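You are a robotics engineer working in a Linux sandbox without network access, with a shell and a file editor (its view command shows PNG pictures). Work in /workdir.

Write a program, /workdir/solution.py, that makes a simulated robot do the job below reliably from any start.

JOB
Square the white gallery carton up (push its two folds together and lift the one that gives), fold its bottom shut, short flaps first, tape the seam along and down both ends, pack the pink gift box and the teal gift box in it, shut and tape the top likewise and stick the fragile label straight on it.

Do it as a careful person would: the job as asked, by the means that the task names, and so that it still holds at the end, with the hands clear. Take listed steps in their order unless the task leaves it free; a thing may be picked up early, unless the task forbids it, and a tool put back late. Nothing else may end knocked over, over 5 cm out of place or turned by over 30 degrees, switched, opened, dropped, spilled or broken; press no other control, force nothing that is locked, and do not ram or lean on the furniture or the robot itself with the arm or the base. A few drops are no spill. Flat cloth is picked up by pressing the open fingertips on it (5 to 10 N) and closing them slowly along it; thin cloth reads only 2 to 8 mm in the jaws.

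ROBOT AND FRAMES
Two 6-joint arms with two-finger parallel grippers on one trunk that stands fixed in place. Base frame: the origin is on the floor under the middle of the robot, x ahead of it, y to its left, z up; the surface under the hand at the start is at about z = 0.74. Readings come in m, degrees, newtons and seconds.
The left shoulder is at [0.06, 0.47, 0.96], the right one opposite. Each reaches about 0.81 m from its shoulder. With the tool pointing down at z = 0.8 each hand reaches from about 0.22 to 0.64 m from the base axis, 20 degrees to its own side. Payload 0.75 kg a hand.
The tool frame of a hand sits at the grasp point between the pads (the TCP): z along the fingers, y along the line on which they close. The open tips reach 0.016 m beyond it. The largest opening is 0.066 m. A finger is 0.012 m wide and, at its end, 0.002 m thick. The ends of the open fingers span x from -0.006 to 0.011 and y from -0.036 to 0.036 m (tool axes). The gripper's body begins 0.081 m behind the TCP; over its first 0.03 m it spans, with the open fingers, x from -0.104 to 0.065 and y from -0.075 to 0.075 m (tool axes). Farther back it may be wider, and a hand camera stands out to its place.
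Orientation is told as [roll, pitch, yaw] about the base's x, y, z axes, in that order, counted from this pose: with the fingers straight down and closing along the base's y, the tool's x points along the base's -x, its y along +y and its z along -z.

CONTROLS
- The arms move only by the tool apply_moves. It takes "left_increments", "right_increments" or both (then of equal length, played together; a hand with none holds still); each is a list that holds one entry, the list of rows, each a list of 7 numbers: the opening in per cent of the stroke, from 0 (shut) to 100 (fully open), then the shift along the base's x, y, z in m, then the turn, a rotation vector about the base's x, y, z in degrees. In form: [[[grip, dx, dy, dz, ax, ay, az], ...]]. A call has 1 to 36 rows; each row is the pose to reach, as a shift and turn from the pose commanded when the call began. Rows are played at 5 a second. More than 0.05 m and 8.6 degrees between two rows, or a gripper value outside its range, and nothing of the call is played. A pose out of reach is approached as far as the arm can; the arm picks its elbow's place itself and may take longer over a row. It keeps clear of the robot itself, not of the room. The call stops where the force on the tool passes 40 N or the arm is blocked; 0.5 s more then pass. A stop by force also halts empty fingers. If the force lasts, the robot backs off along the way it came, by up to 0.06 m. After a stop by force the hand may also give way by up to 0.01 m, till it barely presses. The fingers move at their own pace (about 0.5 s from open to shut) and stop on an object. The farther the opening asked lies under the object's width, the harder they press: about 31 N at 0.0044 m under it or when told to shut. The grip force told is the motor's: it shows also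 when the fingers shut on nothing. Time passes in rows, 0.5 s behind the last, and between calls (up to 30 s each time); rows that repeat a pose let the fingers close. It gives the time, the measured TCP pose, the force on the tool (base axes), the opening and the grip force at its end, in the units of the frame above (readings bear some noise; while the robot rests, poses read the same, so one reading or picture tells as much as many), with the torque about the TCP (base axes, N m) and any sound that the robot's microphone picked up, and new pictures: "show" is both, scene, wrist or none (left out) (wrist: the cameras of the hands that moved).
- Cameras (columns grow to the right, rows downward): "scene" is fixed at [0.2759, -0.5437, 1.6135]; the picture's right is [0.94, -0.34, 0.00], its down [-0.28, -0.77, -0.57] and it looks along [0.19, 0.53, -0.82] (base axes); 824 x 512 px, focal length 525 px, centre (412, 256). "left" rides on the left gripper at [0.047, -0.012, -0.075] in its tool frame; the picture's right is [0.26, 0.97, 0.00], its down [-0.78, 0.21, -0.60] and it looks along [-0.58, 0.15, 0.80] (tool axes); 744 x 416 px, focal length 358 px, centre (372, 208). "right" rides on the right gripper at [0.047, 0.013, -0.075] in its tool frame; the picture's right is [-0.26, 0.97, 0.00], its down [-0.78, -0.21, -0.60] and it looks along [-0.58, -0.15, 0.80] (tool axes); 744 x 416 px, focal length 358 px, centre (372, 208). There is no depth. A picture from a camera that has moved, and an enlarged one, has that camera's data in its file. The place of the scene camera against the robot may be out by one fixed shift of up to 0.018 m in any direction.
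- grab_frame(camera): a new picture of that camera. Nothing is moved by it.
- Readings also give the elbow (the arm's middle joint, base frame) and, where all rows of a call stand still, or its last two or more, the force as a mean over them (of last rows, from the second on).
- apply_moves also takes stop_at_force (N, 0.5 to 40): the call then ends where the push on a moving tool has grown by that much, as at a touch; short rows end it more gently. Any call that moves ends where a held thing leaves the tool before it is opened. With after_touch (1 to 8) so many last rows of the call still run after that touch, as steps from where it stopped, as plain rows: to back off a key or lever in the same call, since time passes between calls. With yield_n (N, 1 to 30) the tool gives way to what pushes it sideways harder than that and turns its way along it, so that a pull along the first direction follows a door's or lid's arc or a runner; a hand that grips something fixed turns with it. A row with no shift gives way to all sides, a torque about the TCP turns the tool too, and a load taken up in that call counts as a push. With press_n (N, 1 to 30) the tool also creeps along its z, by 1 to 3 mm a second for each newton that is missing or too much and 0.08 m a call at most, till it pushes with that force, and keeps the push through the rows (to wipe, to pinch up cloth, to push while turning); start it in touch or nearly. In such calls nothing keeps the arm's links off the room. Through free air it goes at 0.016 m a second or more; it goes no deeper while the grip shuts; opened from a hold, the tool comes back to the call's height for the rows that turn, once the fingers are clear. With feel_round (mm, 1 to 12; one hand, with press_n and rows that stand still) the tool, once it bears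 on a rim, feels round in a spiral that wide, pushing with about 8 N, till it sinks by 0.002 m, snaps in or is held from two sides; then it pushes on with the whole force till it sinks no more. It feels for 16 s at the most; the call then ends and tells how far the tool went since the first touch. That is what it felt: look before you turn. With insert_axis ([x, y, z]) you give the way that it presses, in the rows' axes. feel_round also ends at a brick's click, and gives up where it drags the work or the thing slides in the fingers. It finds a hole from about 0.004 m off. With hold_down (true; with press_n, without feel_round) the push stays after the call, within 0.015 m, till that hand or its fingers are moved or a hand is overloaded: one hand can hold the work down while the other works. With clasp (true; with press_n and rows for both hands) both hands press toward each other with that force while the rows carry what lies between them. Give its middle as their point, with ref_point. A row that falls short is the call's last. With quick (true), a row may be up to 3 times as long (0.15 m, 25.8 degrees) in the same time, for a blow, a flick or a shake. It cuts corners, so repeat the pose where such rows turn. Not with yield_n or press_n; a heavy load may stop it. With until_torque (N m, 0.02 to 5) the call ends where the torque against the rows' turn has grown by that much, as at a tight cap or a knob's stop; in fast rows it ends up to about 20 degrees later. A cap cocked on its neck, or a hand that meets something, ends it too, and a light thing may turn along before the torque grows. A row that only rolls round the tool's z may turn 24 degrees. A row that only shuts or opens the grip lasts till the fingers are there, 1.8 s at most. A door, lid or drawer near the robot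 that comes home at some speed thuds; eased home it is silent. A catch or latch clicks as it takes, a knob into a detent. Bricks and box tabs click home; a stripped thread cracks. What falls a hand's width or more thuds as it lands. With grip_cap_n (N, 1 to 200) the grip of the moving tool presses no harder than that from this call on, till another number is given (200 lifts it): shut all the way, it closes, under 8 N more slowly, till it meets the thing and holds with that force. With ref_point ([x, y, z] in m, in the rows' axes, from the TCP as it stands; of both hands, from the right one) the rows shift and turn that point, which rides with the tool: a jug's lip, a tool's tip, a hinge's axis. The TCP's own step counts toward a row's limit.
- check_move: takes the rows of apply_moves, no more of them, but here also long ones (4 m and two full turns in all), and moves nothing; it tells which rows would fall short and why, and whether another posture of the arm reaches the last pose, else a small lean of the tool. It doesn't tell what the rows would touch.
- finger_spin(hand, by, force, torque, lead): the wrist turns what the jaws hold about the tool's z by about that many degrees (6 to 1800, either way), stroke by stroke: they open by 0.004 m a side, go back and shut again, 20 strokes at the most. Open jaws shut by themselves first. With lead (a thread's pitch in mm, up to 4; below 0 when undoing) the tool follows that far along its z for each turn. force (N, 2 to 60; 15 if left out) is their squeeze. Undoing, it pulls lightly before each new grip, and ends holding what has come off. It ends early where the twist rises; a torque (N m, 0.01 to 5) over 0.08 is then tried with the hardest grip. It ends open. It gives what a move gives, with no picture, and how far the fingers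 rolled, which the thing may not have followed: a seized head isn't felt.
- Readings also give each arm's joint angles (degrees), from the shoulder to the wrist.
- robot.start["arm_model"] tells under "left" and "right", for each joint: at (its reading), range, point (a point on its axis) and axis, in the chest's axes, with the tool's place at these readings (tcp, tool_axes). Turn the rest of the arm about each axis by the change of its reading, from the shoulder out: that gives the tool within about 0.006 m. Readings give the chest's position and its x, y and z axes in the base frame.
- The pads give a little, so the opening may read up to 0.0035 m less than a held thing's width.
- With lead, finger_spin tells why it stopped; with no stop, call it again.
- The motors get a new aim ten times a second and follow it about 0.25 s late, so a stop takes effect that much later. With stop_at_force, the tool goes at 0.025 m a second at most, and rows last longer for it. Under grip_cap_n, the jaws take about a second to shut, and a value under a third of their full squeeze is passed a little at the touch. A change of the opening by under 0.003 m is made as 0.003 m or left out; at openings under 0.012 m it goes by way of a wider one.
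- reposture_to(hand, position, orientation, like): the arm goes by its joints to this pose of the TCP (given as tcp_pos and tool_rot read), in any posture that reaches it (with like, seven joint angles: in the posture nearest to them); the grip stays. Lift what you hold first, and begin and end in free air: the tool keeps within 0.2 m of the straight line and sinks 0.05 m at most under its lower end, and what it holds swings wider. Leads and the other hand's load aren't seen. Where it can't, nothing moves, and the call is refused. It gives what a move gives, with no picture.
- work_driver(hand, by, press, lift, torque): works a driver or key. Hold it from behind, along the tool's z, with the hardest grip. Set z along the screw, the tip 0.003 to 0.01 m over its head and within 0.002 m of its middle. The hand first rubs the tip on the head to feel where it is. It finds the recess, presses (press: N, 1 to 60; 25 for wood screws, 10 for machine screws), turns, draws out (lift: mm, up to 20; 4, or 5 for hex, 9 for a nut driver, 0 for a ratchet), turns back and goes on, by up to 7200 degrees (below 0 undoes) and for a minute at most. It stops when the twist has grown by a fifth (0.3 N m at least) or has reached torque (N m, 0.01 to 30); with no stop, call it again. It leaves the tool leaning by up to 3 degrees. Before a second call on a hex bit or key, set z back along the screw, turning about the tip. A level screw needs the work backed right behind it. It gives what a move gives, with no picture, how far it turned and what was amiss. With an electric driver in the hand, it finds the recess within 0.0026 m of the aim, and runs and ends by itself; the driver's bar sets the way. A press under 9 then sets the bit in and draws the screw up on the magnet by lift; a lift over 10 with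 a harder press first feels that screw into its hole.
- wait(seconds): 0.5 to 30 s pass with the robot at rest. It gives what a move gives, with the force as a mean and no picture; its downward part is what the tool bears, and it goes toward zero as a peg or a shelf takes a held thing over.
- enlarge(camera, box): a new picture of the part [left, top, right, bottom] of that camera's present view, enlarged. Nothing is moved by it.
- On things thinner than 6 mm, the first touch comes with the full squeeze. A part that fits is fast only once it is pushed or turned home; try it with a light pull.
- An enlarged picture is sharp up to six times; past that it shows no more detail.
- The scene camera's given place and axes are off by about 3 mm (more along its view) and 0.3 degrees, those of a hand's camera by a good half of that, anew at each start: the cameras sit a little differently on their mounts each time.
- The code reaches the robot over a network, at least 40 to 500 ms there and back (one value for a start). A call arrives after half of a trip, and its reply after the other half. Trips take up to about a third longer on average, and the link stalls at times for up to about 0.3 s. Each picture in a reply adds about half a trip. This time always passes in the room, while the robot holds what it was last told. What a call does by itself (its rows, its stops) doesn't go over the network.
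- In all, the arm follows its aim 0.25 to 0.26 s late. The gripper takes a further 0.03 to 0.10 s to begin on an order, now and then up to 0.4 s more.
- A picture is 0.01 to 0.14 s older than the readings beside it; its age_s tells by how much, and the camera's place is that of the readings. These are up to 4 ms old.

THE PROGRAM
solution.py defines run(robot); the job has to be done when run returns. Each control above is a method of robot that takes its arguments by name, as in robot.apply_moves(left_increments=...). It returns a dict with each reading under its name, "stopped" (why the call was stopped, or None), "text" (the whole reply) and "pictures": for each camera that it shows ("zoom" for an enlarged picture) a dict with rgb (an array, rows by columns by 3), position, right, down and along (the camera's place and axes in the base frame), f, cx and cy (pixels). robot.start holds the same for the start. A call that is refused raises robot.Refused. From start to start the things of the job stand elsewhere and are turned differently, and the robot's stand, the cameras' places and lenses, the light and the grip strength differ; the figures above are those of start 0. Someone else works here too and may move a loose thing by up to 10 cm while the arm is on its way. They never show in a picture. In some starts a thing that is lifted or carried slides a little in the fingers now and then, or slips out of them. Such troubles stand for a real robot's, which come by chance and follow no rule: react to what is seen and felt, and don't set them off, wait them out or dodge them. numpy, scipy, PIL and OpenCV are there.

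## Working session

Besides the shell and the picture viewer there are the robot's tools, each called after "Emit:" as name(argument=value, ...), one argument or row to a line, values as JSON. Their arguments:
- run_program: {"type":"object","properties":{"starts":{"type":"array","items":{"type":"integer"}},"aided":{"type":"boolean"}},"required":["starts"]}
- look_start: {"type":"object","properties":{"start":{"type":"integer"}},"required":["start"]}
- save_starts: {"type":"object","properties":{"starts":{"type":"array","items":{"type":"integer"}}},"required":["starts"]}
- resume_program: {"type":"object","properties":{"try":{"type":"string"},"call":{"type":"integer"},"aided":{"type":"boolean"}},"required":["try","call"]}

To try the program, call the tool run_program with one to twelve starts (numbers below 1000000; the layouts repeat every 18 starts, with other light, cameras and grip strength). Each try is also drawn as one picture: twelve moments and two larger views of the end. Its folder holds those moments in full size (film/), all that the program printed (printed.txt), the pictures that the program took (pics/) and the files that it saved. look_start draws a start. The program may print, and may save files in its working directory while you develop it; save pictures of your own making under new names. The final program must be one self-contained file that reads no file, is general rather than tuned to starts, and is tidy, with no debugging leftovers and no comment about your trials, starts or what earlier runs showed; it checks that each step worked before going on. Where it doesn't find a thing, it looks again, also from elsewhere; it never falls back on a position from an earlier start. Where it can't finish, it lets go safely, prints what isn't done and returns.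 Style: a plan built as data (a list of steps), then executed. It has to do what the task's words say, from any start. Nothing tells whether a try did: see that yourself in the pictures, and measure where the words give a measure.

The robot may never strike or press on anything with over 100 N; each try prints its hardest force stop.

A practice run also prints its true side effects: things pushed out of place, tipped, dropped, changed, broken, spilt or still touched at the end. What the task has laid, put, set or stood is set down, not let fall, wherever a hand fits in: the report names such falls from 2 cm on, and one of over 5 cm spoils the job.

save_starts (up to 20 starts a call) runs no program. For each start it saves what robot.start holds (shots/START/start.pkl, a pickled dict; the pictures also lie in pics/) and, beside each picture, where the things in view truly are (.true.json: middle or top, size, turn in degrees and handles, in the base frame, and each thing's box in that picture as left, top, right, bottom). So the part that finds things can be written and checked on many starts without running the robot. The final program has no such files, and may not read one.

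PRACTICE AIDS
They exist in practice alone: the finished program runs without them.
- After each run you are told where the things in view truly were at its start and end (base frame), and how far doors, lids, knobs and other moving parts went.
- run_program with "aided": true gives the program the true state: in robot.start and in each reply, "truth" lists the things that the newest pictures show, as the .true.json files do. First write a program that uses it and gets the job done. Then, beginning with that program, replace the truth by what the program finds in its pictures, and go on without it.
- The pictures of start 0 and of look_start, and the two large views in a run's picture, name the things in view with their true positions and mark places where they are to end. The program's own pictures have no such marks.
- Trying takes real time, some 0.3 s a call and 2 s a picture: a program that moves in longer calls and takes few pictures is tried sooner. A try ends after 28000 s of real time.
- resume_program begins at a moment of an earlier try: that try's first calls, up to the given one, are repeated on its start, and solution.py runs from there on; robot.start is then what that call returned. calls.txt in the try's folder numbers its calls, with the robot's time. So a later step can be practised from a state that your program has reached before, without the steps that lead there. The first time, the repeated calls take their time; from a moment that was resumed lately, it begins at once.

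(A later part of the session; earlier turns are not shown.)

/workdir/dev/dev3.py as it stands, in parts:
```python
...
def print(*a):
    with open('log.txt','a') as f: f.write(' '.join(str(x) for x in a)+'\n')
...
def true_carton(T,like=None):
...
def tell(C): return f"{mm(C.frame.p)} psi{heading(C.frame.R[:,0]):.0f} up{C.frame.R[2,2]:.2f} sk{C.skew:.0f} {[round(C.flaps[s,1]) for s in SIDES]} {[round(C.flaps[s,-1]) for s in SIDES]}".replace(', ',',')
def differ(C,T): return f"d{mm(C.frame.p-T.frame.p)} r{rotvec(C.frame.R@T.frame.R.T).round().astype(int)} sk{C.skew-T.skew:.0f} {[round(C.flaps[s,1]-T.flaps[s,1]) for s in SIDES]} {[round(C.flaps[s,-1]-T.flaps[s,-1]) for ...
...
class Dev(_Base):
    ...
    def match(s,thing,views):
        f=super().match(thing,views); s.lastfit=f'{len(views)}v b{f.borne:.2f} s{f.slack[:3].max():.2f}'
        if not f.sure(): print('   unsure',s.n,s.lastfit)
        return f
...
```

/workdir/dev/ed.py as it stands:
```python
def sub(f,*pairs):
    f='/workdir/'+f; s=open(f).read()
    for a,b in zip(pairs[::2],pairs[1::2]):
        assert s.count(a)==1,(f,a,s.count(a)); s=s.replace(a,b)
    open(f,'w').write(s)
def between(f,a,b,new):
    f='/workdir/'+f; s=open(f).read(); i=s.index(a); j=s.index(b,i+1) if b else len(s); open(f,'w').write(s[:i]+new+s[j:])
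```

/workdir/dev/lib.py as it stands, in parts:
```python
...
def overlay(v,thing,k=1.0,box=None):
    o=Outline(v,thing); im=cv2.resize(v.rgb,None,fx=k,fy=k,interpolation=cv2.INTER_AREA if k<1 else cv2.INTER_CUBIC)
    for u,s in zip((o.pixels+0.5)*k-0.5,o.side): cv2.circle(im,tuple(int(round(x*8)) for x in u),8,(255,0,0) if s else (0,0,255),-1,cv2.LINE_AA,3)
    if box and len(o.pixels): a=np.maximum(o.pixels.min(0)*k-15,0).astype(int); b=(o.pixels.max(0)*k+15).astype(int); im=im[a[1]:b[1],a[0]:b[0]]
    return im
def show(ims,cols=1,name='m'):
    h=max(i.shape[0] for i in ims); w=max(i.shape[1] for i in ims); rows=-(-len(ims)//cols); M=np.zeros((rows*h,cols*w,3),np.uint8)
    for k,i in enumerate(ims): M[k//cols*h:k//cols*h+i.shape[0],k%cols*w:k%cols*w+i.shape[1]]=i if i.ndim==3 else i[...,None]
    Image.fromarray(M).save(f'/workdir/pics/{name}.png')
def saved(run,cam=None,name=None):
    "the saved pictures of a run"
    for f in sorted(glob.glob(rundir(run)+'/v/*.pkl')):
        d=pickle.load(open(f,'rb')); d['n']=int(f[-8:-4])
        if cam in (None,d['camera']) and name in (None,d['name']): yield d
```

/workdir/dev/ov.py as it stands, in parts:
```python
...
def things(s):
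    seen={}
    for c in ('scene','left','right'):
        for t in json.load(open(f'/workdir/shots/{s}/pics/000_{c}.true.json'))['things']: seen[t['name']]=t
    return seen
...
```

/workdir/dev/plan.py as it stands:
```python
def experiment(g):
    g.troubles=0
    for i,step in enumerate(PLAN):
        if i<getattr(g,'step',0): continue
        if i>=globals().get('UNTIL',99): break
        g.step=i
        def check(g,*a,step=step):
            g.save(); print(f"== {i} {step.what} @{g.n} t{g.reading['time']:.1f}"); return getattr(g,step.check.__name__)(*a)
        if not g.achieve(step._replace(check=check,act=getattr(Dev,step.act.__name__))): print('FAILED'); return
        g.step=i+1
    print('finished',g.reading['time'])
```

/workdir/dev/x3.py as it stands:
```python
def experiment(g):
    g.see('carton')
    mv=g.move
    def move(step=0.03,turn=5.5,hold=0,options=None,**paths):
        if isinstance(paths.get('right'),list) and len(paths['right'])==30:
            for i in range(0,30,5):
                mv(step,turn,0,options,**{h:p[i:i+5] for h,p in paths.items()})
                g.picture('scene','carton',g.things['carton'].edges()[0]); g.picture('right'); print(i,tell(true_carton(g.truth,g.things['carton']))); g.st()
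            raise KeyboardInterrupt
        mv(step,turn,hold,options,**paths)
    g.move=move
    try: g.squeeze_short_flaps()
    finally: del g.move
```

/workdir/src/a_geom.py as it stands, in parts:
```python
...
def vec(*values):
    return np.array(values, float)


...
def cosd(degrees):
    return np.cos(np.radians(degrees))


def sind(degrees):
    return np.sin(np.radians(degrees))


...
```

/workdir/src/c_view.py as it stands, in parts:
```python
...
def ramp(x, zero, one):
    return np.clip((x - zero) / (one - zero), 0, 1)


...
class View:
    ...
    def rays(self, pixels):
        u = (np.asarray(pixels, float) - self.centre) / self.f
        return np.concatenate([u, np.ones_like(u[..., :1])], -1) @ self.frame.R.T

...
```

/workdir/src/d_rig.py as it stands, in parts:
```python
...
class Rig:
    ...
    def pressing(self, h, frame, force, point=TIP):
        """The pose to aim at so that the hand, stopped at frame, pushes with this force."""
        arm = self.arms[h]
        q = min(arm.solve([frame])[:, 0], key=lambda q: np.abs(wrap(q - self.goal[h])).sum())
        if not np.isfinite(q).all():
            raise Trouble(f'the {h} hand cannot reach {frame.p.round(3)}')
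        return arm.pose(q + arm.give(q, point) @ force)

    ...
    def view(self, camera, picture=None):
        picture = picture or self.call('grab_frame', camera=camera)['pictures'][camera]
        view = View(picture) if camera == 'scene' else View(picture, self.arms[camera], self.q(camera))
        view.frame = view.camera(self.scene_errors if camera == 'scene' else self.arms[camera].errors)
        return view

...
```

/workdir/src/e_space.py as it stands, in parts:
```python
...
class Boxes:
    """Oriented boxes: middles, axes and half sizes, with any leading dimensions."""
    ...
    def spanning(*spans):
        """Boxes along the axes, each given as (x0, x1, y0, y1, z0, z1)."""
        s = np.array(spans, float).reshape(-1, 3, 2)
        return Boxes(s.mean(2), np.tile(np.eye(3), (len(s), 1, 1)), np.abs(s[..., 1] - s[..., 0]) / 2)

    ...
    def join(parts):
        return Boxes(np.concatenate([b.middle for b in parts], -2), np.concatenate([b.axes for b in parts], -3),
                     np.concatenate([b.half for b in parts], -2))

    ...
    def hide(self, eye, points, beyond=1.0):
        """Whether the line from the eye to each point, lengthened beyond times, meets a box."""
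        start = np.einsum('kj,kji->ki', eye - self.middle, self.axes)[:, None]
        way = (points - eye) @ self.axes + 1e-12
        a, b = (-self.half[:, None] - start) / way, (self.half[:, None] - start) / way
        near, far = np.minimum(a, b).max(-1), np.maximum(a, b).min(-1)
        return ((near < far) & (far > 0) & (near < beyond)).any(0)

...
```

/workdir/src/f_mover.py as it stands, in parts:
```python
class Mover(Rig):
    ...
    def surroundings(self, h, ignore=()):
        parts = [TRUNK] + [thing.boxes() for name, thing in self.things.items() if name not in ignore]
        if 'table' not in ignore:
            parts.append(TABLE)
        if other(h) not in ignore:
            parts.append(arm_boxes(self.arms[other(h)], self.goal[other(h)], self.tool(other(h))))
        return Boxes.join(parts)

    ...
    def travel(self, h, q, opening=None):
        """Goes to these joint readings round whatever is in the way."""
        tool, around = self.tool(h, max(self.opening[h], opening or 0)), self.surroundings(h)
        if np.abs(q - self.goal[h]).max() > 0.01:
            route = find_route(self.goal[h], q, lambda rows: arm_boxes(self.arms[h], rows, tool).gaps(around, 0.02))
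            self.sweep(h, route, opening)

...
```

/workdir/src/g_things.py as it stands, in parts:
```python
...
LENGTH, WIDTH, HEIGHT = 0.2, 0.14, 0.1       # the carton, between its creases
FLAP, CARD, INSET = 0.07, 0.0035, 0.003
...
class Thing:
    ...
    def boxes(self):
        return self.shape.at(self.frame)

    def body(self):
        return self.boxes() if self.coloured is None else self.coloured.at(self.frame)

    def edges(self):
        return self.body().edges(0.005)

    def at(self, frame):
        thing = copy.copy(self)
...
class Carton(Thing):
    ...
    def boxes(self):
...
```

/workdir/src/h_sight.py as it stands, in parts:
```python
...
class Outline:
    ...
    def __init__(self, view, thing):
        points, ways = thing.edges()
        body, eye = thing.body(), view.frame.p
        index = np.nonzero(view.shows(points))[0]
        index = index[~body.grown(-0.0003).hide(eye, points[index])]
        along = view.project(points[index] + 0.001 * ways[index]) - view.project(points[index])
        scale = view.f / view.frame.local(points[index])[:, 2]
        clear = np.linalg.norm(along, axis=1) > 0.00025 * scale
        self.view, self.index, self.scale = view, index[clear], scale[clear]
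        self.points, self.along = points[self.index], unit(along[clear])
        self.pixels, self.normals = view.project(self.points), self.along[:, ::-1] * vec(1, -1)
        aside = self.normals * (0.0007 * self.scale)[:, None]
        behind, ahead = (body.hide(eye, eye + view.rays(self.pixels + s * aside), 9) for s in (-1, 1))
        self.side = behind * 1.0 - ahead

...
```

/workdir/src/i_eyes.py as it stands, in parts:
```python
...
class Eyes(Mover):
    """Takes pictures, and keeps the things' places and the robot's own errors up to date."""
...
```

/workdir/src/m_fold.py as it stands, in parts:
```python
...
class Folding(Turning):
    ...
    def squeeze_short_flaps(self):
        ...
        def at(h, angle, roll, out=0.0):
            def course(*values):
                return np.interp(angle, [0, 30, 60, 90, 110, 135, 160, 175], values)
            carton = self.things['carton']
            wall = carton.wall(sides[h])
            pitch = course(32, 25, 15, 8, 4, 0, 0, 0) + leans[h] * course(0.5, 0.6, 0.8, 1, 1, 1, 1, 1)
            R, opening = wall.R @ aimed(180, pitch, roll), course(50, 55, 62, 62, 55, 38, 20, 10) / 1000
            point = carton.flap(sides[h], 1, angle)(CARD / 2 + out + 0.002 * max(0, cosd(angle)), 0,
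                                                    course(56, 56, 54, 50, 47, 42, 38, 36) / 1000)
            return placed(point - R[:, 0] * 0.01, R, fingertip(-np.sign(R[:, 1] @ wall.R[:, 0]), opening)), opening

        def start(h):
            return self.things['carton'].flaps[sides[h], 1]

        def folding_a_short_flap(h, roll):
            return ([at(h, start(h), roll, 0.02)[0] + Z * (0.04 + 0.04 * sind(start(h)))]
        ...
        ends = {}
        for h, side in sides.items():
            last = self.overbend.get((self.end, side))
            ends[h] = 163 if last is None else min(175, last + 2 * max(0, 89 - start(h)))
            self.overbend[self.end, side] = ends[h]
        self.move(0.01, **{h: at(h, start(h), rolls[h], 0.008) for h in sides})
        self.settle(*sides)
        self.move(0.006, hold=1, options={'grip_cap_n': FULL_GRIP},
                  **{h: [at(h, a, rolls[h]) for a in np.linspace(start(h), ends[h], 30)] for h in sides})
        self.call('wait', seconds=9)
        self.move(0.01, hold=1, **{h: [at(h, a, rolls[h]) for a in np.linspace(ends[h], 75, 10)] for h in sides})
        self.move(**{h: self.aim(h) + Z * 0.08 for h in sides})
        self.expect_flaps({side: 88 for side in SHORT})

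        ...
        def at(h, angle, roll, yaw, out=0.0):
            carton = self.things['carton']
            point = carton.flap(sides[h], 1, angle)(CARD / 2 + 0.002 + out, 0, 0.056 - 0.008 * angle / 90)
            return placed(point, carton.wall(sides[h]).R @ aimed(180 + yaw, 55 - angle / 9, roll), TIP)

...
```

View /workdir/pics/m.png

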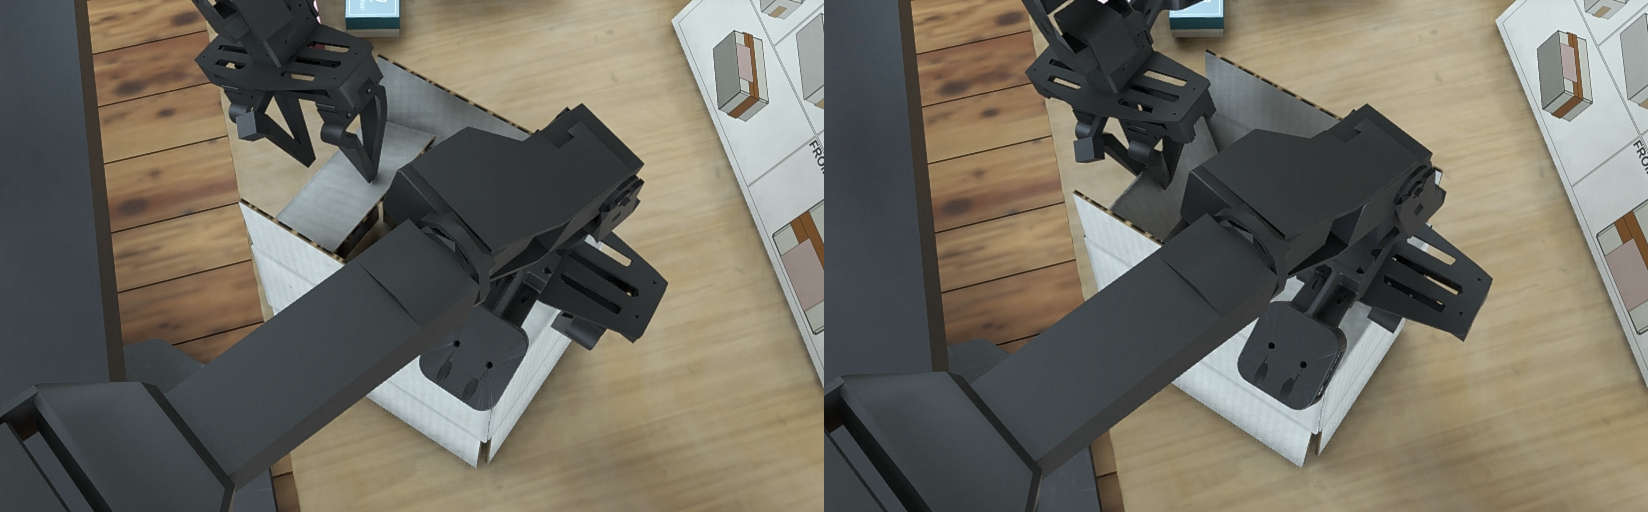

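```bash
cd /workdir; cat > /tmp/e.py <<'EOF'
exec(open('dev/ed.py').read())
sub('src/m_fold.py','course(50, 55, 62, 62, 55, 38, 20, 10)','course(50, 55, 63, 66, 65, 48, 20, 10)',
'''        def start(h):
            return self.things['carton'].flaps[sides[h], 1]

        def folding_a_short_flap(h, roll):''','''        def pushing(h, angle):
            frame, opening = at(h, angle, rolls[h])
            return self.pressing(h, frame, -Z * 4 * sind(angle) * ramp(angle - start(h), 0, 20)), opening

        def start(h):
            return self.things['carton'].flaps[sides[h], 1]

        def folding_a_short_flap(h, roll):''',
'''[at(h, a, rolls[h]) for a in np.linspace(start(h), ends[h], 30)]''','''[pushing(h, a) for a in np.linspace(start(h), ends[h], 30)]''')
EOF
python3 /tmp/e.py; sed -i "s/g.picture('scene','carton',g.things\['carton'\].edges()\[0\]); g.picture('right');/g.picture('scene','carton',g.things['carton'].edges()[0]);/" dev/x3.py; dev/mk dev/x3.py CHEAT=1
```

```text
built
```

Emit:
resume_program(
  try="085_start6",
  call=146,
  aided=true,
)

```text
start 6: the program ran to its end; ended at 365 s after 25 calls; force stops 0; side effects: pk carton right is still touched; pk carton left is still touched; pk carton left bottom is still touched; pk carton right bottom is still touched; picture: runs/087_start6/film.png
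truly, at the start (base frame, m): white gallery carton middle [0.47, -0.02, 0.742], turned -90.0 degrees; pink gift box middle [0.379, 0.22, 0.757], turned -93.0 degrees; white gallery carton inside top [0.425, -0.02, 0.813], turned -90.0 degrees; teal gift box middle [0.473, 0.229, 0.757], turned -105.0 degrees; fragile label middle [0.585, 0.26, 0.815], turned -93.0 degrees; white gallery carton front bottom flap middle [0.384, -0.02, 0.742], turned to 0.0 degrees (shut 90.0, open 0.0); white gallery carton left bottom flap middle [0.388, 0.01, 0.748], turned to 0.0 degrees (shut 90.0, open 0.0); white gallery carton back bottom flap middle [0.384, -0.16, 0.751], turned to 0.0 degrees (shut 90.0, open 0.0); label feeder middle [0.611, 0.259, 0.777], turned -93.0 degrees; white gallery carton right bottom flap middle [0.388, -0.19, 0.744], turned to -0.0 degrees (shut 90.0, open 0.0); white gallery carton left wall middle [0.47, 0.01, 0.748], turned to 2.0 degrees (shut 90.0, open 0.0); white gallery carton back wall middle [0.47, -0.16, 0.751], turned to 178.0 degrees (shut 90.0, open 0.0); white gallery carton right wall middle [0.47, -0.19, 0.744], turned to 2.0 degrees (shut 90.0, open 0.0); white gallery carton left top flap middle [0.552, 0.01, 0.748], turned to 0.0 degrees (shut 90.0, open 0.0); white gallery carton front top flap middle [0.556, -0.02, 0.742], turned to 0.0 degrees (shut 90.0, open 0.0); white gallery carton back top flap middle [0.556, -0.16, 0.751], turned to 0.0 degrees (shut 90.0, open 0.0)
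truly, at the end (base frame, m): white gallery carton middle [0.472, -0.102, 0.862], turned 133.0 degrees; pink gift box middle [0.379, 0.22, 0.757], turned -93.0 degrees; teal gift box middle [0.473, 0.229, 0.757], turned -105.0 degrees; fragile label middle [0.585, 0.26, 0.815], turned -93.0 degrees; white gallery carton left bottom flap middle [0.479, -0.214, 0.876], turned to 154.5 degrees (shut 90.0, open 0.0); white gallery carton right bottom flap middle [0.36, -0.088, 0.876], turned to 155.3 degrees (shut 90.0, open 0.0); white gallery carton right wall middle [0.349, -0.077, 0.862], turned to 89.4 degrees (shut 90.0, open 0.0); white gallery carton left wall middle [0.489, -0.225, 0.861], turned to 89.4 degrees (shut 90.0, open 0.0); white gallery carton right top flap middle [0.349, -0.077, 0.779], turned to 0.0 degrees (shut 90.0, open 0.0); white gallery carton back wall middle [0.367, -0.2, 0.862], turned to 90.6 degrees (shut 90.0, open 0.0); white gallery carton left top flap middle [0.489, -0.225, 0.779], turned to -0.0 degrees (shut 90.0, open 0.0); white gallery carton back bottom flap middle [0.366, -0.201, 0.948], turned to -1.5 degrees (shut 90.0, open 0.0); white gallery carton front bottom flap middle [0.473, -0.102, 0.948], turned to -1.5 degrees (shut 90.0, open 0.0); white gallery carton back top flap middle [0.367, -0.2, 0.775], turned to 0.1 degrees (shut 90.0, open 0.0); white gallery carton front top flap middle [0.471, -0.103, 0.775], turned to 1.3 degrees (shut 90.0, open 0.0); red tape gun middle [0.503, -0.453, 0.769], turned 10.0 degrees
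truly, parts that move: white gallery carton front bottom flap turns from 90 (shut) to 0 (open) degrees: 0 at the start, -4.4 to 0 on the way, -1.5 at the end; white gallery carton left bottom flap turns from 90 (shut) to 0 (open) degrees: 0 at the start, 0 to 154.5 on the way, 154.5 at the end; white gallery carton back bottom flap turns from 90 (shut) to 0 (open) degrees: 0 at the start, -1.5 to 0 on the way, -1.5 at the end; white gallery carton right bottom flap turns from 90 (shut) to 0 (open) degrees: -0 at the start, -0 to 155.3 on the way, 155.3 at the end; white gallery carton left wall turns from 90 (shut) to 0 (open) degrees: 2 at the start, 2 to 89.4 on the way, 89.4 at the end; white gallery carton back wall turns from 90 (shut) to 0 (open) degrees: 178 at the start, 90.5 to 178 on the way, 90.6 at the end; white gallery carton right wall turns from 90 (shut) to 0 (open) degrees: 2 at the start, 2 to 89.4 on the way, 89.4 at the end; white gallery carton left top flap turns from 90 (shut) to 0 (open) degrees: 0 at the start, 0 to 0 on the way, -0 at the end
```

```bash
cd /workdir; dev/log
```

```text
#### 087_start6
resumed (np.float64(0.0005), -85, '/workdir/runs/085_start6/st/145.pkl')
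  see 146 1v b0.80 s0.07  T[ 419 -152  861] psi133 up1.00 sk-1 [1,-1,21,0] [0,1,0,1] | d[0 0 0] r[0 0 0] sk0 [4,1,0,3] [0,-1,0,0]
   147 r folding_a_short_flap ['right', -90]
   148 l folding_a_short_flap ['left', -90]
  see 151 3v b0.70 s0.05  T[ 419 -152  861] psi133 up1.00 sk-1 [1,-1,21,0] [0,1,0,1] | d[1 1 0] r[0 0 0] sk1 [2,-1,0,4] [0,-1,0,0]
0 [ 421 -158  861] psi132 up1.00 sk-5 [16,-1,41,-1] [0,1,0,0]
  [160] t=354 l p[ 0.3499 -0.0576  0.9566] e[-4 -1  2] F[-9.2 14.8  0.4] w0.0545 g0.1
  [160] t=354 r p[ 0.479  -0.2386  0.9566] e[ 2 -3  2] F[17.5  3.6  3.5] w0.0571 g0.0
5 [ 422 -158  861] psi132 up1.00 sk-5 [45,-1,61,-4] [0,1,0,0]
  [162] t=356 l p[ 0.3619 -0.073   0.9446] e[-3 -3 10] F[-9.5 12.8  2.6] w0.0619 g1.1
  [162] t=356 r p[ 0.4717 -0.23    0.9452] e[ 3 -3  8] F[15.2  2.6  7.6] w0.0625 g0.1
10 [ 422 -156  861] psi132 up1.00 sk-3 [76,-2,83,-2] [0,0,0,1]
  [164] t=358 l p[ 0.3698 -0.0766  0.921 ] e[ 0 -2 11] F[-6.2  9.6  3.5] w0.0659 g1.2
  [164] t=358 r p[ 0.4668 -0.2244  0.9276] e[ 0  1 10] F[8.4 3.  6.8] w0.0659 g0.9
15 [ 422 -156  861] psi132 up1.00 sk-3 [110,-2,110,-2] [0,0,0,2]
  [166] t=360 l p[ 0.3678 -0.0729  0.898 ] e[ 1 -2  8] F[-6.9 14.2  0.7] w0.066 g2.3
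  [166] t=360 r p[ 0.4674 -0.2242  0.9045] e[-2  5  3] F[0.  1.7 7. ] w0.0625 g1.3
20 [ 421 -154  861] psi133 up1.00 sk-1 [134,-2,129,-2] [0,0,0,1]
  [168] t=362 l p[ 0.3654 -0.0696  0.8889] e[ 3 -2  6] F[-4.3  6.9  2.6] w0.0485 g1.8
  [168] t=362 r p[ 0.4678 -0.2256  0.8944] e[-4  6  2] F[1.4 2.9 5.9] w0.0445 g2.2
  STOP 169 stopped in row 5 (left hand): the held thing left the tool; the commanded pose is now the measured one
25 [ 419 -151  861] psi133 up1.00 sk-1 [155,-2,154,-2] [0,0,0,1]
  [170] t=365 l p[ 0.3633 -0.0668  0.8886] e[0 0 0] F[-8.9 13.3 -0.4] w0.0202 g2.4
  [170] t=365 r p[ 0.4719 -0.2295  0.8908] e[0 0 0] F[3.1 2.9 2.1] w0.0192 g1.7
halted
end call 170 real 45 cpu 6
```

```bash
cd /workdir; dev/mk dev/plan.py UNTIL=7 CHEAT=1
```

```text
built
```

Emit:
resume_program(
  try="085_start6",
  call=146,
  aided=true,
)

```text
start 6: the program ran to its end; ended at 388 s after 22 calls; force stops 0; side effects: none; picture: runs/088_start6/film.png
truly, at the start (base frame, m): white gallery carton middle [0.47, -0.02, 0.742], turned -90.0 degrees; pink gift box middle [0.379, 0.22, 0.757], turned -93.0 degrees; white gallery carton inside top [0.425, -0.02, 0.813], turned -90.0 degrees; teal gift box middle [0.473, 0.229, 0.757], turned -105.0 degrees; fragile label middle [0.585, 0.26, 0.815], turned -93.0 degrees; white gallery carton front bottom flap middle [0.384, -0.02, 0.742], turned to 0.0 degrees (shut 90.0, open 0.0); white gallery carton left bottom flap middle [0.388, 0.01, 0.748], turned to 0.0 degrees (shut 90.0, open 0.0); white gallery carton back bottom flap middle [0.384, -0.16, 0.751], turned to 0.0 degrees (shut 90.0, open 0.0); label feeder middle [0.611, 0.259, 0.777], turned -93.0 degrees; white gallery carton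 right bottom flap middle [0.388, -0.19, 0.744], turned to -0.0 degrees (shut 90.0, open 0.0); white gallery carton left wall middle [0.47, 0.01, 0.748], turned to 2.0 degrees (shut 90.0, open 0.0); white gallery carton back wall middle [0.47, -0.16, 0.751], turned to 178.0 degrees (shut 90.0, open 0.0); white gallery carton right wall middle [0.47, -0.19, 0.744], turned to 2.0 degrees (shut 90.0, open 0.0); white gallery carton left top flap middle [0.552, 0.01, 0.748], turned to 0.0 degrees (shut 90.0, open 0.0); white gallery carton front top flap middle [0.556, -0.02, 0.742], turned to 0.0 degrees (shut 90.0, open 0.0); white gallery carton back top flap middle [0.556, -0.16, 0.751], turned to 0.0 degrees (shut 90.0, open 0.0)
truly, at the end (base frame, m): white gallery carton middle [0.472, -0.104, 0.861], turned 134.0 degrees; pink gift box middle [0.379, 0.22, 0.757], turned -93.0 degrees; white gallery carton inside top [0.42, -0.153, 0.906], turned 134.0 degrees; teal gift box middle [0.473, 0.229, 0.757], turned -105.0 degrees; fragile label middle [0.585, 0.26, 0.815], turned -93.0 degrees; white gallery carton back bottom flap middle [0.366, -0.202, 0.948], turned to -1.5 degrees (shut 90.0, open 0.0); white gallery carton back wall middle [0.366, -0.201, 0.861], turned to 90.8 degrees (shut 90.0, open 0.0); white gallery carton left bottom flap middle [0.465, -0.2, 0.906], turned to 94.4 degrees (shut 90.0, open 0.0); white gallery carton right bottom flap middle [0.373, -0.105, 0.907], turned to 92.2 degrees (shut 90.0, open 0.0); white gallery carton front bottom flap middle [0.473, -0.103, 0.948], turned to -1.5 degrees (shut 90.0, open 0.0); white gallery carton left wall middle [0.489, -0.226, 0.861], turned to 89.2 degrees (shut 90.0, open 0.0); white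 gallery carton right wall middle [0.349, -0.079, 0.861], turned to 89.2 degrees (shut 90.0, open 0.0); white gallery carton back top flap middle [0.367, -0.201, 0.775], turned to 0.6 degrees (shut 90.0, open 0.0); white gallery carton left top flap middle [0.489, -0.226, 0.779], turned to -0.0 degrees (shut 90.0, open 0.0); white gallery carton right top flap middle [0.349, -0.078, 0.779], turned to 0.0 degrees (shut 90.0, open 0.0); white gallery carton front top flap middle [0.472, -0.104, 0.775], turned to 1.0 degrees (shut 90.0, open 0.0)
truly, parts that move: white gallery carton front bottom flap turns from 90 (shut) to 0 (open) degrees: 0 at the start, -1.5 to 0 on the way, -1.5 at the end; white gallery carton left bottom flap turns from 90 (shut) to 0 (open) degrees: 0 at the start, 0 to 156.2 on the way, 94.4 at the end; white gallery carton back bottom flap turns from 90 (shut) to 0 (open) degrees: 0 at the start, -1.5 to 0 on the way, -1.5 at the end; white gallery carton right bottom flap turns from 90 (shut) to 0 (open) degrees: -0 at the start, -0 to 155.6 on the way, 92.2 at the end; white gallery carton left wall turns from 90 (shut) to 0 (open) degrees: 2 at the start, 2 to 89.4 on the way, 89.2 at the end; white gallery carton back wall turns from 90 (shut) to 0 (open) degrees: 178 at the start, 90.6 to 178 on the way, 90.8 at the end; white gallery carton right wall turns from 90 (shut) to 0 (open) degrees: 2 at the start, 2 to 89.4 on the way, 89.2 at the end; white gallery carton left top flap turns from 90 (shut) to 0 (open) degrees: 0 at the start, 0 to 0 on the way, -0 at the end
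```

```bash
cd /workdir; dev/log
```

```text
#### 088_start6
resumed (np.float64(0.0005), -85, '/workdir/runs/085_start6/st/145.pkl')
== 4 fold the short flaps of the bottom @146 t329.1
  see 146 1v b0.80 s0.07  T[ 419 -152  861] psi133 up1.00 sk-1 [1,-1,21,0] [0,1,0,1] | d[0 0 0] r[0 0 0] sk0 [4,1,0,3] [0,-1,0,0]
   147 r folding_a_short_flap ['right', -90]
   148 l folding_a_short_flap ['left', -90]
  see 151 3v b0.70 s0.05  T[ 419 -152  861] psi133 up1.00 sk-1 [1,-1,21,0] [0,1,0,1] | d[1 1 0] r[0 0 0] sk1 [2,-1,1,4] [0,-1,0,0]
  STOP 159 stopped in row 32 (left hand): the held thing left the tool; the commanded pose is now the measured one
== 4 fold the short flaps of the bottom @165 t383.6
  see 165 1v b0.91 s0.07 CHEAT T[ 419 -152  861] psi134 up1.00 sk-1 [92,-2,94,-2] [0,1,0,1] | d[1 1 0] r[0 0 0] sk0 [7,-1,-3,4] [0,0,0,0]
== 5 fold the long flaps of the bottom @165 t383.6
  see 166 1v b0.91 s0.07 CHEAT T[ 419 -152  861] psi134 up1.00 sk-1 [92,-2,94,-2] [0,1,0,1] | d[1 1 1] r[0 0 0] sk0 [8,-1,-3,4] [0,0,0,0]
   167 r folding_a_long_flap ['right', (90, 20)]
fold the long flaps of the bottom: there is no room for the hand
   at 167 ['close_in:1346', 'approach:2283', 'approach:766', 'travel:760', 'find_route:646']
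halted
end call 167 real 67 cpu 7
```

```bash
cd /workdir; cat > /tmp/e.py <<'EOF'
exec(open('dev/ed.py').read())
sub('src/f_mover.py','''        tool, around = self.tool(h, max(self.opening[h], opening or 0)), self.surroundings(h)
''','''        if opening is not None and opening < self.opening[h]:
            self.move(**{h: opening})
        tool, around = self.tool(h, opening), self.surroundings(h)
''')
EOF
python3 /tmp/e.py; cat > /tmp/t.py <<'EOF'
exec(open('dev/lib.py').read())
D=[d for d in saved('088','scene')]
ims=[]
for d in (D[0],D[-1]):
    c=true_carton(d['truth'],d['things']['carton']); print(c.res)
    ims.append(overlay(d['view'],c,2,True))
show(ims,2)
EOF
python3 /tmp/t.py
```

```text
Traceback (most recent call last):
  File "/tmp/t.py", line 5, in <module>
    c=true_carton(d['truth'],d['things']['carton']); print(c.res)
                                                           ^^^^^
AttributeError: 'Carton' object has no attribute 'res'
```

View /workdir/pics/m.png

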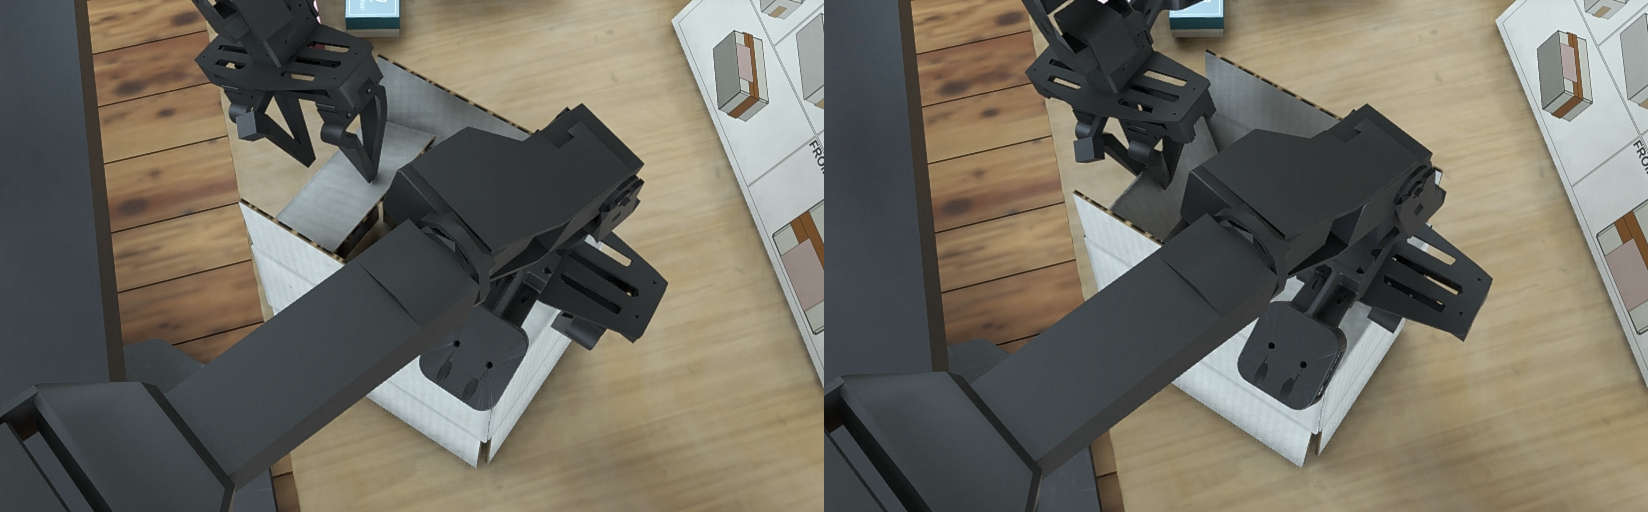

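```bash
cd /workdir; sed -i 's/; print(c.res)//' /tmp/t.py; python3 /tmp/t.py
```

```text
(no output)
```

View /workdir/pics/m.png

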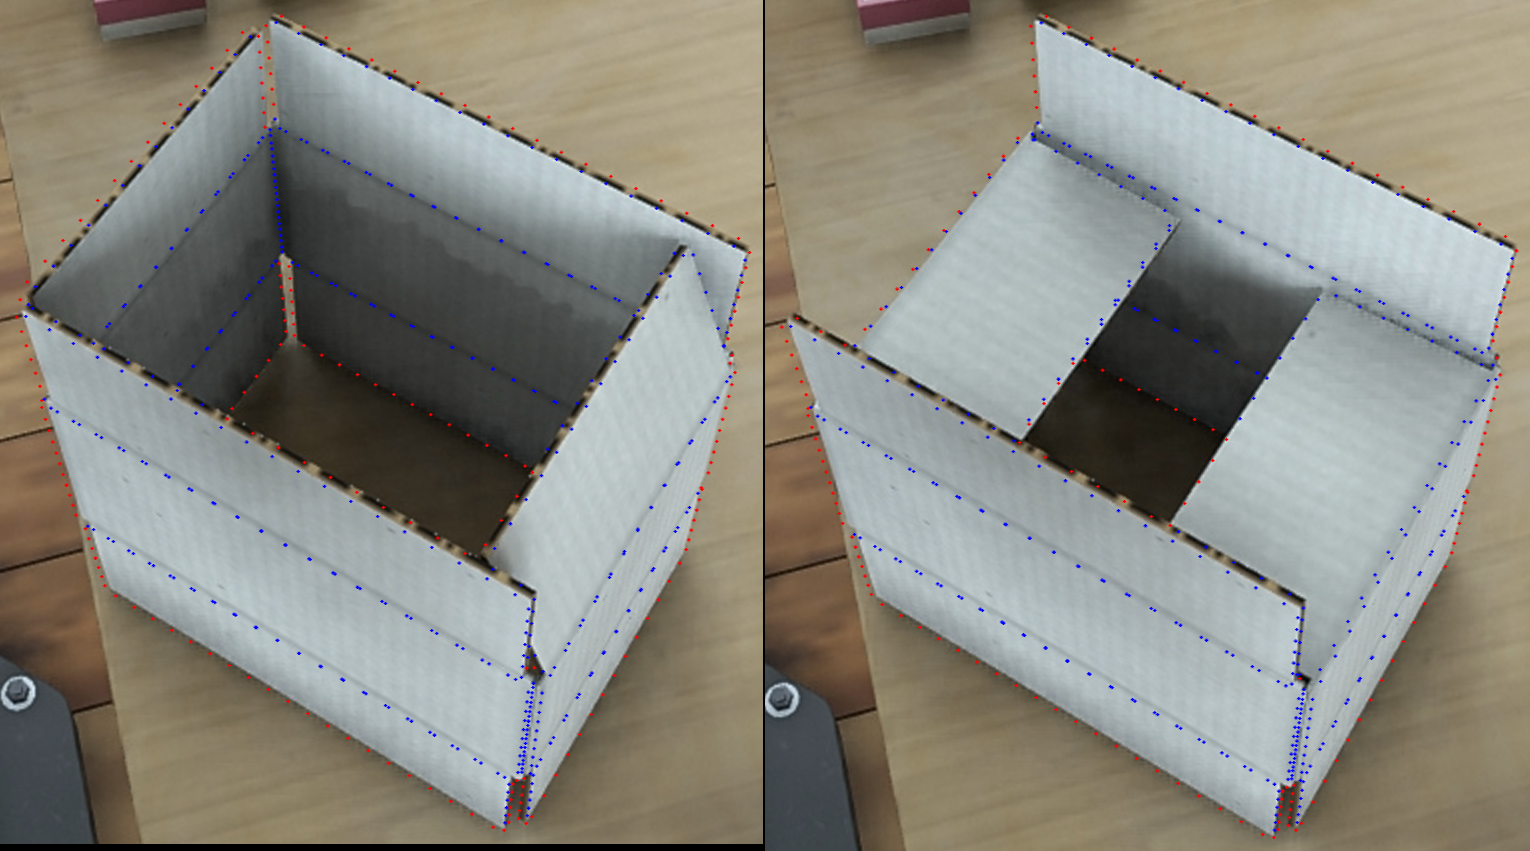

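```bash
cd /workdir; cat > /tmp/e.py <<'EOF'
exec(open('dev/ed.py').read())
sub('src/g_things.py','''    def edges(self):
        return self.body().edges(0.005)
''','''    def faces(self, eye):
        """What shows the thing's colour to an eye."""
        return self.body()

    def edges(self):
        return self.body().edges(0.005)
''','''    def edges(self):
        return self.boxes().edges(0.01)
''','''    def faces(self, eye):
        """The cut edges of the card are brown."""
        card = self.boxes()
        normals = card.axes[..., 0]
        toward = np.sign(((eye - card.middle) * normals).sum(1, keepdims=True))
        return Boxes(card.middle + toward * normals * CARD * 0.48, card.axes, card.half * vec(0.04, 1, 1))

    def edges(self):
        return self.boxes().edges(0.01)
''')
sub('src/h_sight.py','''        behind, ahead = (body.hide(eye, eye + view.rays(self.pixels + s * aside), 9) for s in (-1, 1))
''','''        faces = thing.faces(eye)
        behind, ahead = (faces.hide(eye, eye + view.rays(self.pixels + s * aside), 9) for s in (-1, 1))
''')
EOF
python3 /tmp/e.py; cat > dev/evalc.py <<'EOF'
"evalc.py run... : refits the carton on saved pictures, from the state that the program expected"
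exec(open('/workdir/dev/lib.py').read())
def groups(run):
    G=[]
    for d in saved(run,None,'carton'):
        if not d['truth'] or d['things'].get('carton') is None: continue
        if G and d['camera']!='scene' and d['n']==G[-1][-1]['n']+1: G[-1].append(d)
        else: G.append([d])
    return G
if __name__=='__main__':
  for run in [a for a in sys.argv[1:] if a[0].isdigit()]:
    for g in groups(run):
        d=g[-1]; c=d['things']['carton']; V=[x['view'] for x in g]; t=time.process_time()
        f=Eyes.match(None,c,V); T=true_carton(d['truth'],f.thing)
        print(run,d['n'],''.join(x['camera'][0] for x in g),f'b{f.borne:.2f} s{f.slack[:3].max():.2f}','T'+tell(T),'|',differ(f.thing,T),f'{time.process_time()-t:.1f}s')
EOF
python3 dev/evalc.py 084 085 088
```

```text
084 75 s b1.00 s0.07 T[456 -90 747] psi83 up0.00 sk-88 [0,0,0,0] [0,0,0,0] | d[0 0 0] r[0 0 0] sk0 [0,0,0,0] [0,0,0,0] 0.6s
084 80 srl b0.99 s0.04 T[456 -90 746] psi83 up0.00 sk-88 [0,0,0,0] [0,0,0,0] | d[ 0  0 -1] r[0 0 0] sk-0 [0,0,0,0] [0,0,0,0] 0.9s
084 100 s b1.00 s0.07 T[463 -78 772] psi84 up0.00 sk-67 [0,0,1,-1] [0,0,0,0] | d[0 0 0] r[0 0 0] sk0 [0,0,-1,1] [0,0,0,0] 0.9s
084 105 slr b0.99 s0.04 T[464 -78 772] psi84 up0.00 sk-67 [0,0,1,-1] [0,0,0,0] | d[0 1 0] r[0 0 0] sk0 [1,0,-1,1] [0,0,0,0] 0.9s
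084 118 s b0.96 s0.06 T[477  -1 814] psi87 up0.00 sk-1 [0,0,1,-1] [0,0,0,0] | d[0 0 0] r[0 0 0] sk-0 [0,0,-1,1] [1,0,0,0] 0.6s
084 119 s b0.96 s0.06 T[477  -1 814] psi87 up0.00 sk-1 [0,0,1,-1] [0,0,0,0] | d[0 0 0] r[0 0 0] sk-0 [0,0,-1,1] [1,0,0,0] 0.8s
084 122 sr b0.94 s0.05 T[477  -1 814] psi87 up0.00 sk-1 [0,0,1,-1] [0,0,0,0] | d[0 0 0] r[0 0 0] sk-0 [0,0,-1,1] [1,0,0,0] 0.8s
085 118 s b0.96 s0.06 T[477  -1 814] psi87 up0.00 sk-1 [0,0,1,-1] [0,0,0,0] | d[0 0 0] r[0 0 0] sk-0 [0,0,-1,1] [1,0,0,0] 0.6s
085 119 s b0.96 s0.06 T[477  -1 814] psi87 up0.00 sk-1 [0,0,1,-1] [0,0,0,0] | d[0 0 0] r[0 0 0] sk-0 [0,0,-1,1] [1,0,0,0] 0.9s
085 122 sr b0.93 s0.05 T[477  -1 814] psi87 up0.00 sk-1 [0,0,1,-1] [0,0,0,0] | d[0 0 0] r[0 0 0] sk-0 [0,0,-1,0] [0,0,0,0] 0.7s
085 132 s b0.76 s0.07 T[ 421 -153  861] psi-47 up1.00 sk-2 [0,0,1,-1] [0,0,0,0] | d[1 0 0] r[0 0 0] sk0 [0,0,1,1] [0,0,0,0] 3.3s
085 133 s b0.76 s0.07 T[ 421 -153  861] psi133 up1.00 sk-2 [1,-1,0,0] [0,0,0,0] | d[0 0 0] r[0 0 0] sk1 [1,1,0,0] [0,0,0,0] 3.3s
085 136 sr b0.62 s0.10 T[ 421 -153  861] psi133 up1.00 sk-2 [1,-1,0,0] [0,0,0,0] | d[1 2 0] r[ 0  0 -1] sk1 [3,0,0,0] [0,0,0,0] 2.7s
085 146 s b0.76 s0.07 T[ 418 -153  861] psi133 up1.00 sk-1 [1,-1,21,0] [0,1,0,1] | d[1 1 0] r[0 0 0] sk0 [1,1,1,0] [0,-1,0,0] 3.3s
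085 151 srl b0.73 s0.05 T[ 419 -153  861] psi133 up1.00 sk-1 [1,-1,21,0] [0,1,0,1] | d[1 1 0] r[0 0 0] sk1 [1,-1,0,1] [0,-1,0,0] 3.8s
085 165 s b0.80 s0.07 T[ 423 -153  861] psi132 up1.00 sk-2 [99,-1,65,-2] [0,0,0,0] | d[1 0 0] r[0 0 0] sk1 [11,0,3,0] [0,0,0,0] 3.0s
088 146 s b0.76 s0.07 T[ 418 -153  861] psi133 up1.00 sk-1 [1,-1,21,0] [0,1,0,1] | d[1 1 0] r[0 0 0] sk0 [1,1,1,0] [0,-1,0,0] 3.4s
088 151 srl b0.73 s0.05 T[ 419 -153  861] psi133 up1.00 sk-1 [1,-1,21,0] [0,1,0,1] | d[1 1 0] r[0 0 0] sk1 [1,-1,0,2] [0,-1,0,0] 4.7s
088 165 s b0.78 s0.07 T[ 419 -152  861] psi134 up1.00 sk-1 [92,-2,94,-2] [0,1,0,1] | d[1 1 0] r[0 0 0] sk0 [6,1,-4,0] [0,0,0,0] 3.6s
088 166 s b0.79 s0.07 T[ 419 -152  861] psi134 up1.00 sk-1 [92,-2,94,-2] [0,1,0,1] | d[1 1 0] r[0 0 0] sk0 [8,-1,-3,2] [0,0,0,0] 2.6s
```

```bash
cd /workdir; cat > /tmp/e.py <<'EOF'
exec(open('dev/ed.py').read())
sub('src/g_things.py','''    def faces(self, eye):
        """The cut edges''','''    def body(self):
        """It is too dark inside to see through the middle."""
        across = WIDTH / 2 * cosd(self.skew)
        return Boxes.join([self.boxes(), Boxes.spanning((-LENGTH / 2, LENGTH / 2, -across, across, -0.001, 0.001)).at(self.frame)])

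    def faces(self, eye):
        """The cut edges''')
EOF
python3 /tmp/e.py; python3 dev/evalc.py 085 | tail -6;  cat > /tmp/t.py <<'EOF'
exec(open('dev/evalc.py').read().replace('__main__','x'))
G=groups('085'); ims=[]
for g in G:
    if g[-1]['n'] in (136,151):
        V=[x['view'] for x in g]; f=Eyes.match(None,g[-1]['things']['carton'],V)
        for o in f.outlines:
            im=o.view.rgb.copy()
            for u,s,b in zip(o.pixels,o.side,o.borne): cv2.circle(im,tuple(int(round(x*8)) for x in u),12,((0,200,0) if b else (255,0,0)) if s else (0,0,255),-1,cv2.LINE_AA,3)
            ims.append(im)
show(ims[1:],2)
EOF
python3 /tmp/t.py
```

```text
085 132 s b0.89 s0.07 T[ 421 -153  861] psi-47 up1.00 sk-2 [0,0,1,-1] [0,0,0,0] | d[0 0 0] r[0 0 0] sk0 [0,0,1,1] [0,0,0,0] 0.8s
085 133 s b0.89 s0.08 T[ 421 -153  861] psi133 up1.00 sk-2 [1,-1,0,0] [0,0,0,0] | d[0 0 0] r[0 0 0] sk1 [1,1,0,0] [0,0,0,0] 0.7s
085 136 sr b0.80 s0.27 T[ 421 -153  861] psi133 up1.00 sk-2 [1,-1,0,0] [0,0,0,0] | d[0 1 1] r[0 0 0] sk0 [2,2,0,1] [0,0,0,0] 2.8s
085 146 s b0.88 s0.07 T[ 418 -153  861] psi133 up1.00 sk-1 [1,-1,21,0] [0,1,0,1] | d[1 1 0] r[0 0 0] sk0 [1,1,1,0] [0,-1,0,0] 0.6s
085 151 srl b0.90 s0.06 T[ 419 -153  861] psi133 up1.00 sk-1 [1,-1,21,0] [0,1,0,1] | d[1 1 0] r[0 0 0] sk1 [1,-1,1,1] [0,-1,0,0] 0.8s
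085 165 s b0.82 s0.07 T[ 423 -153  861] psi132 up1.00 sk-2 [99,-1,65,-2] [0,0,0,0] | d[1 0 0] r[0 0 0] sk0 [11,0,7,0] [0,0,0,0] 2.9s
```

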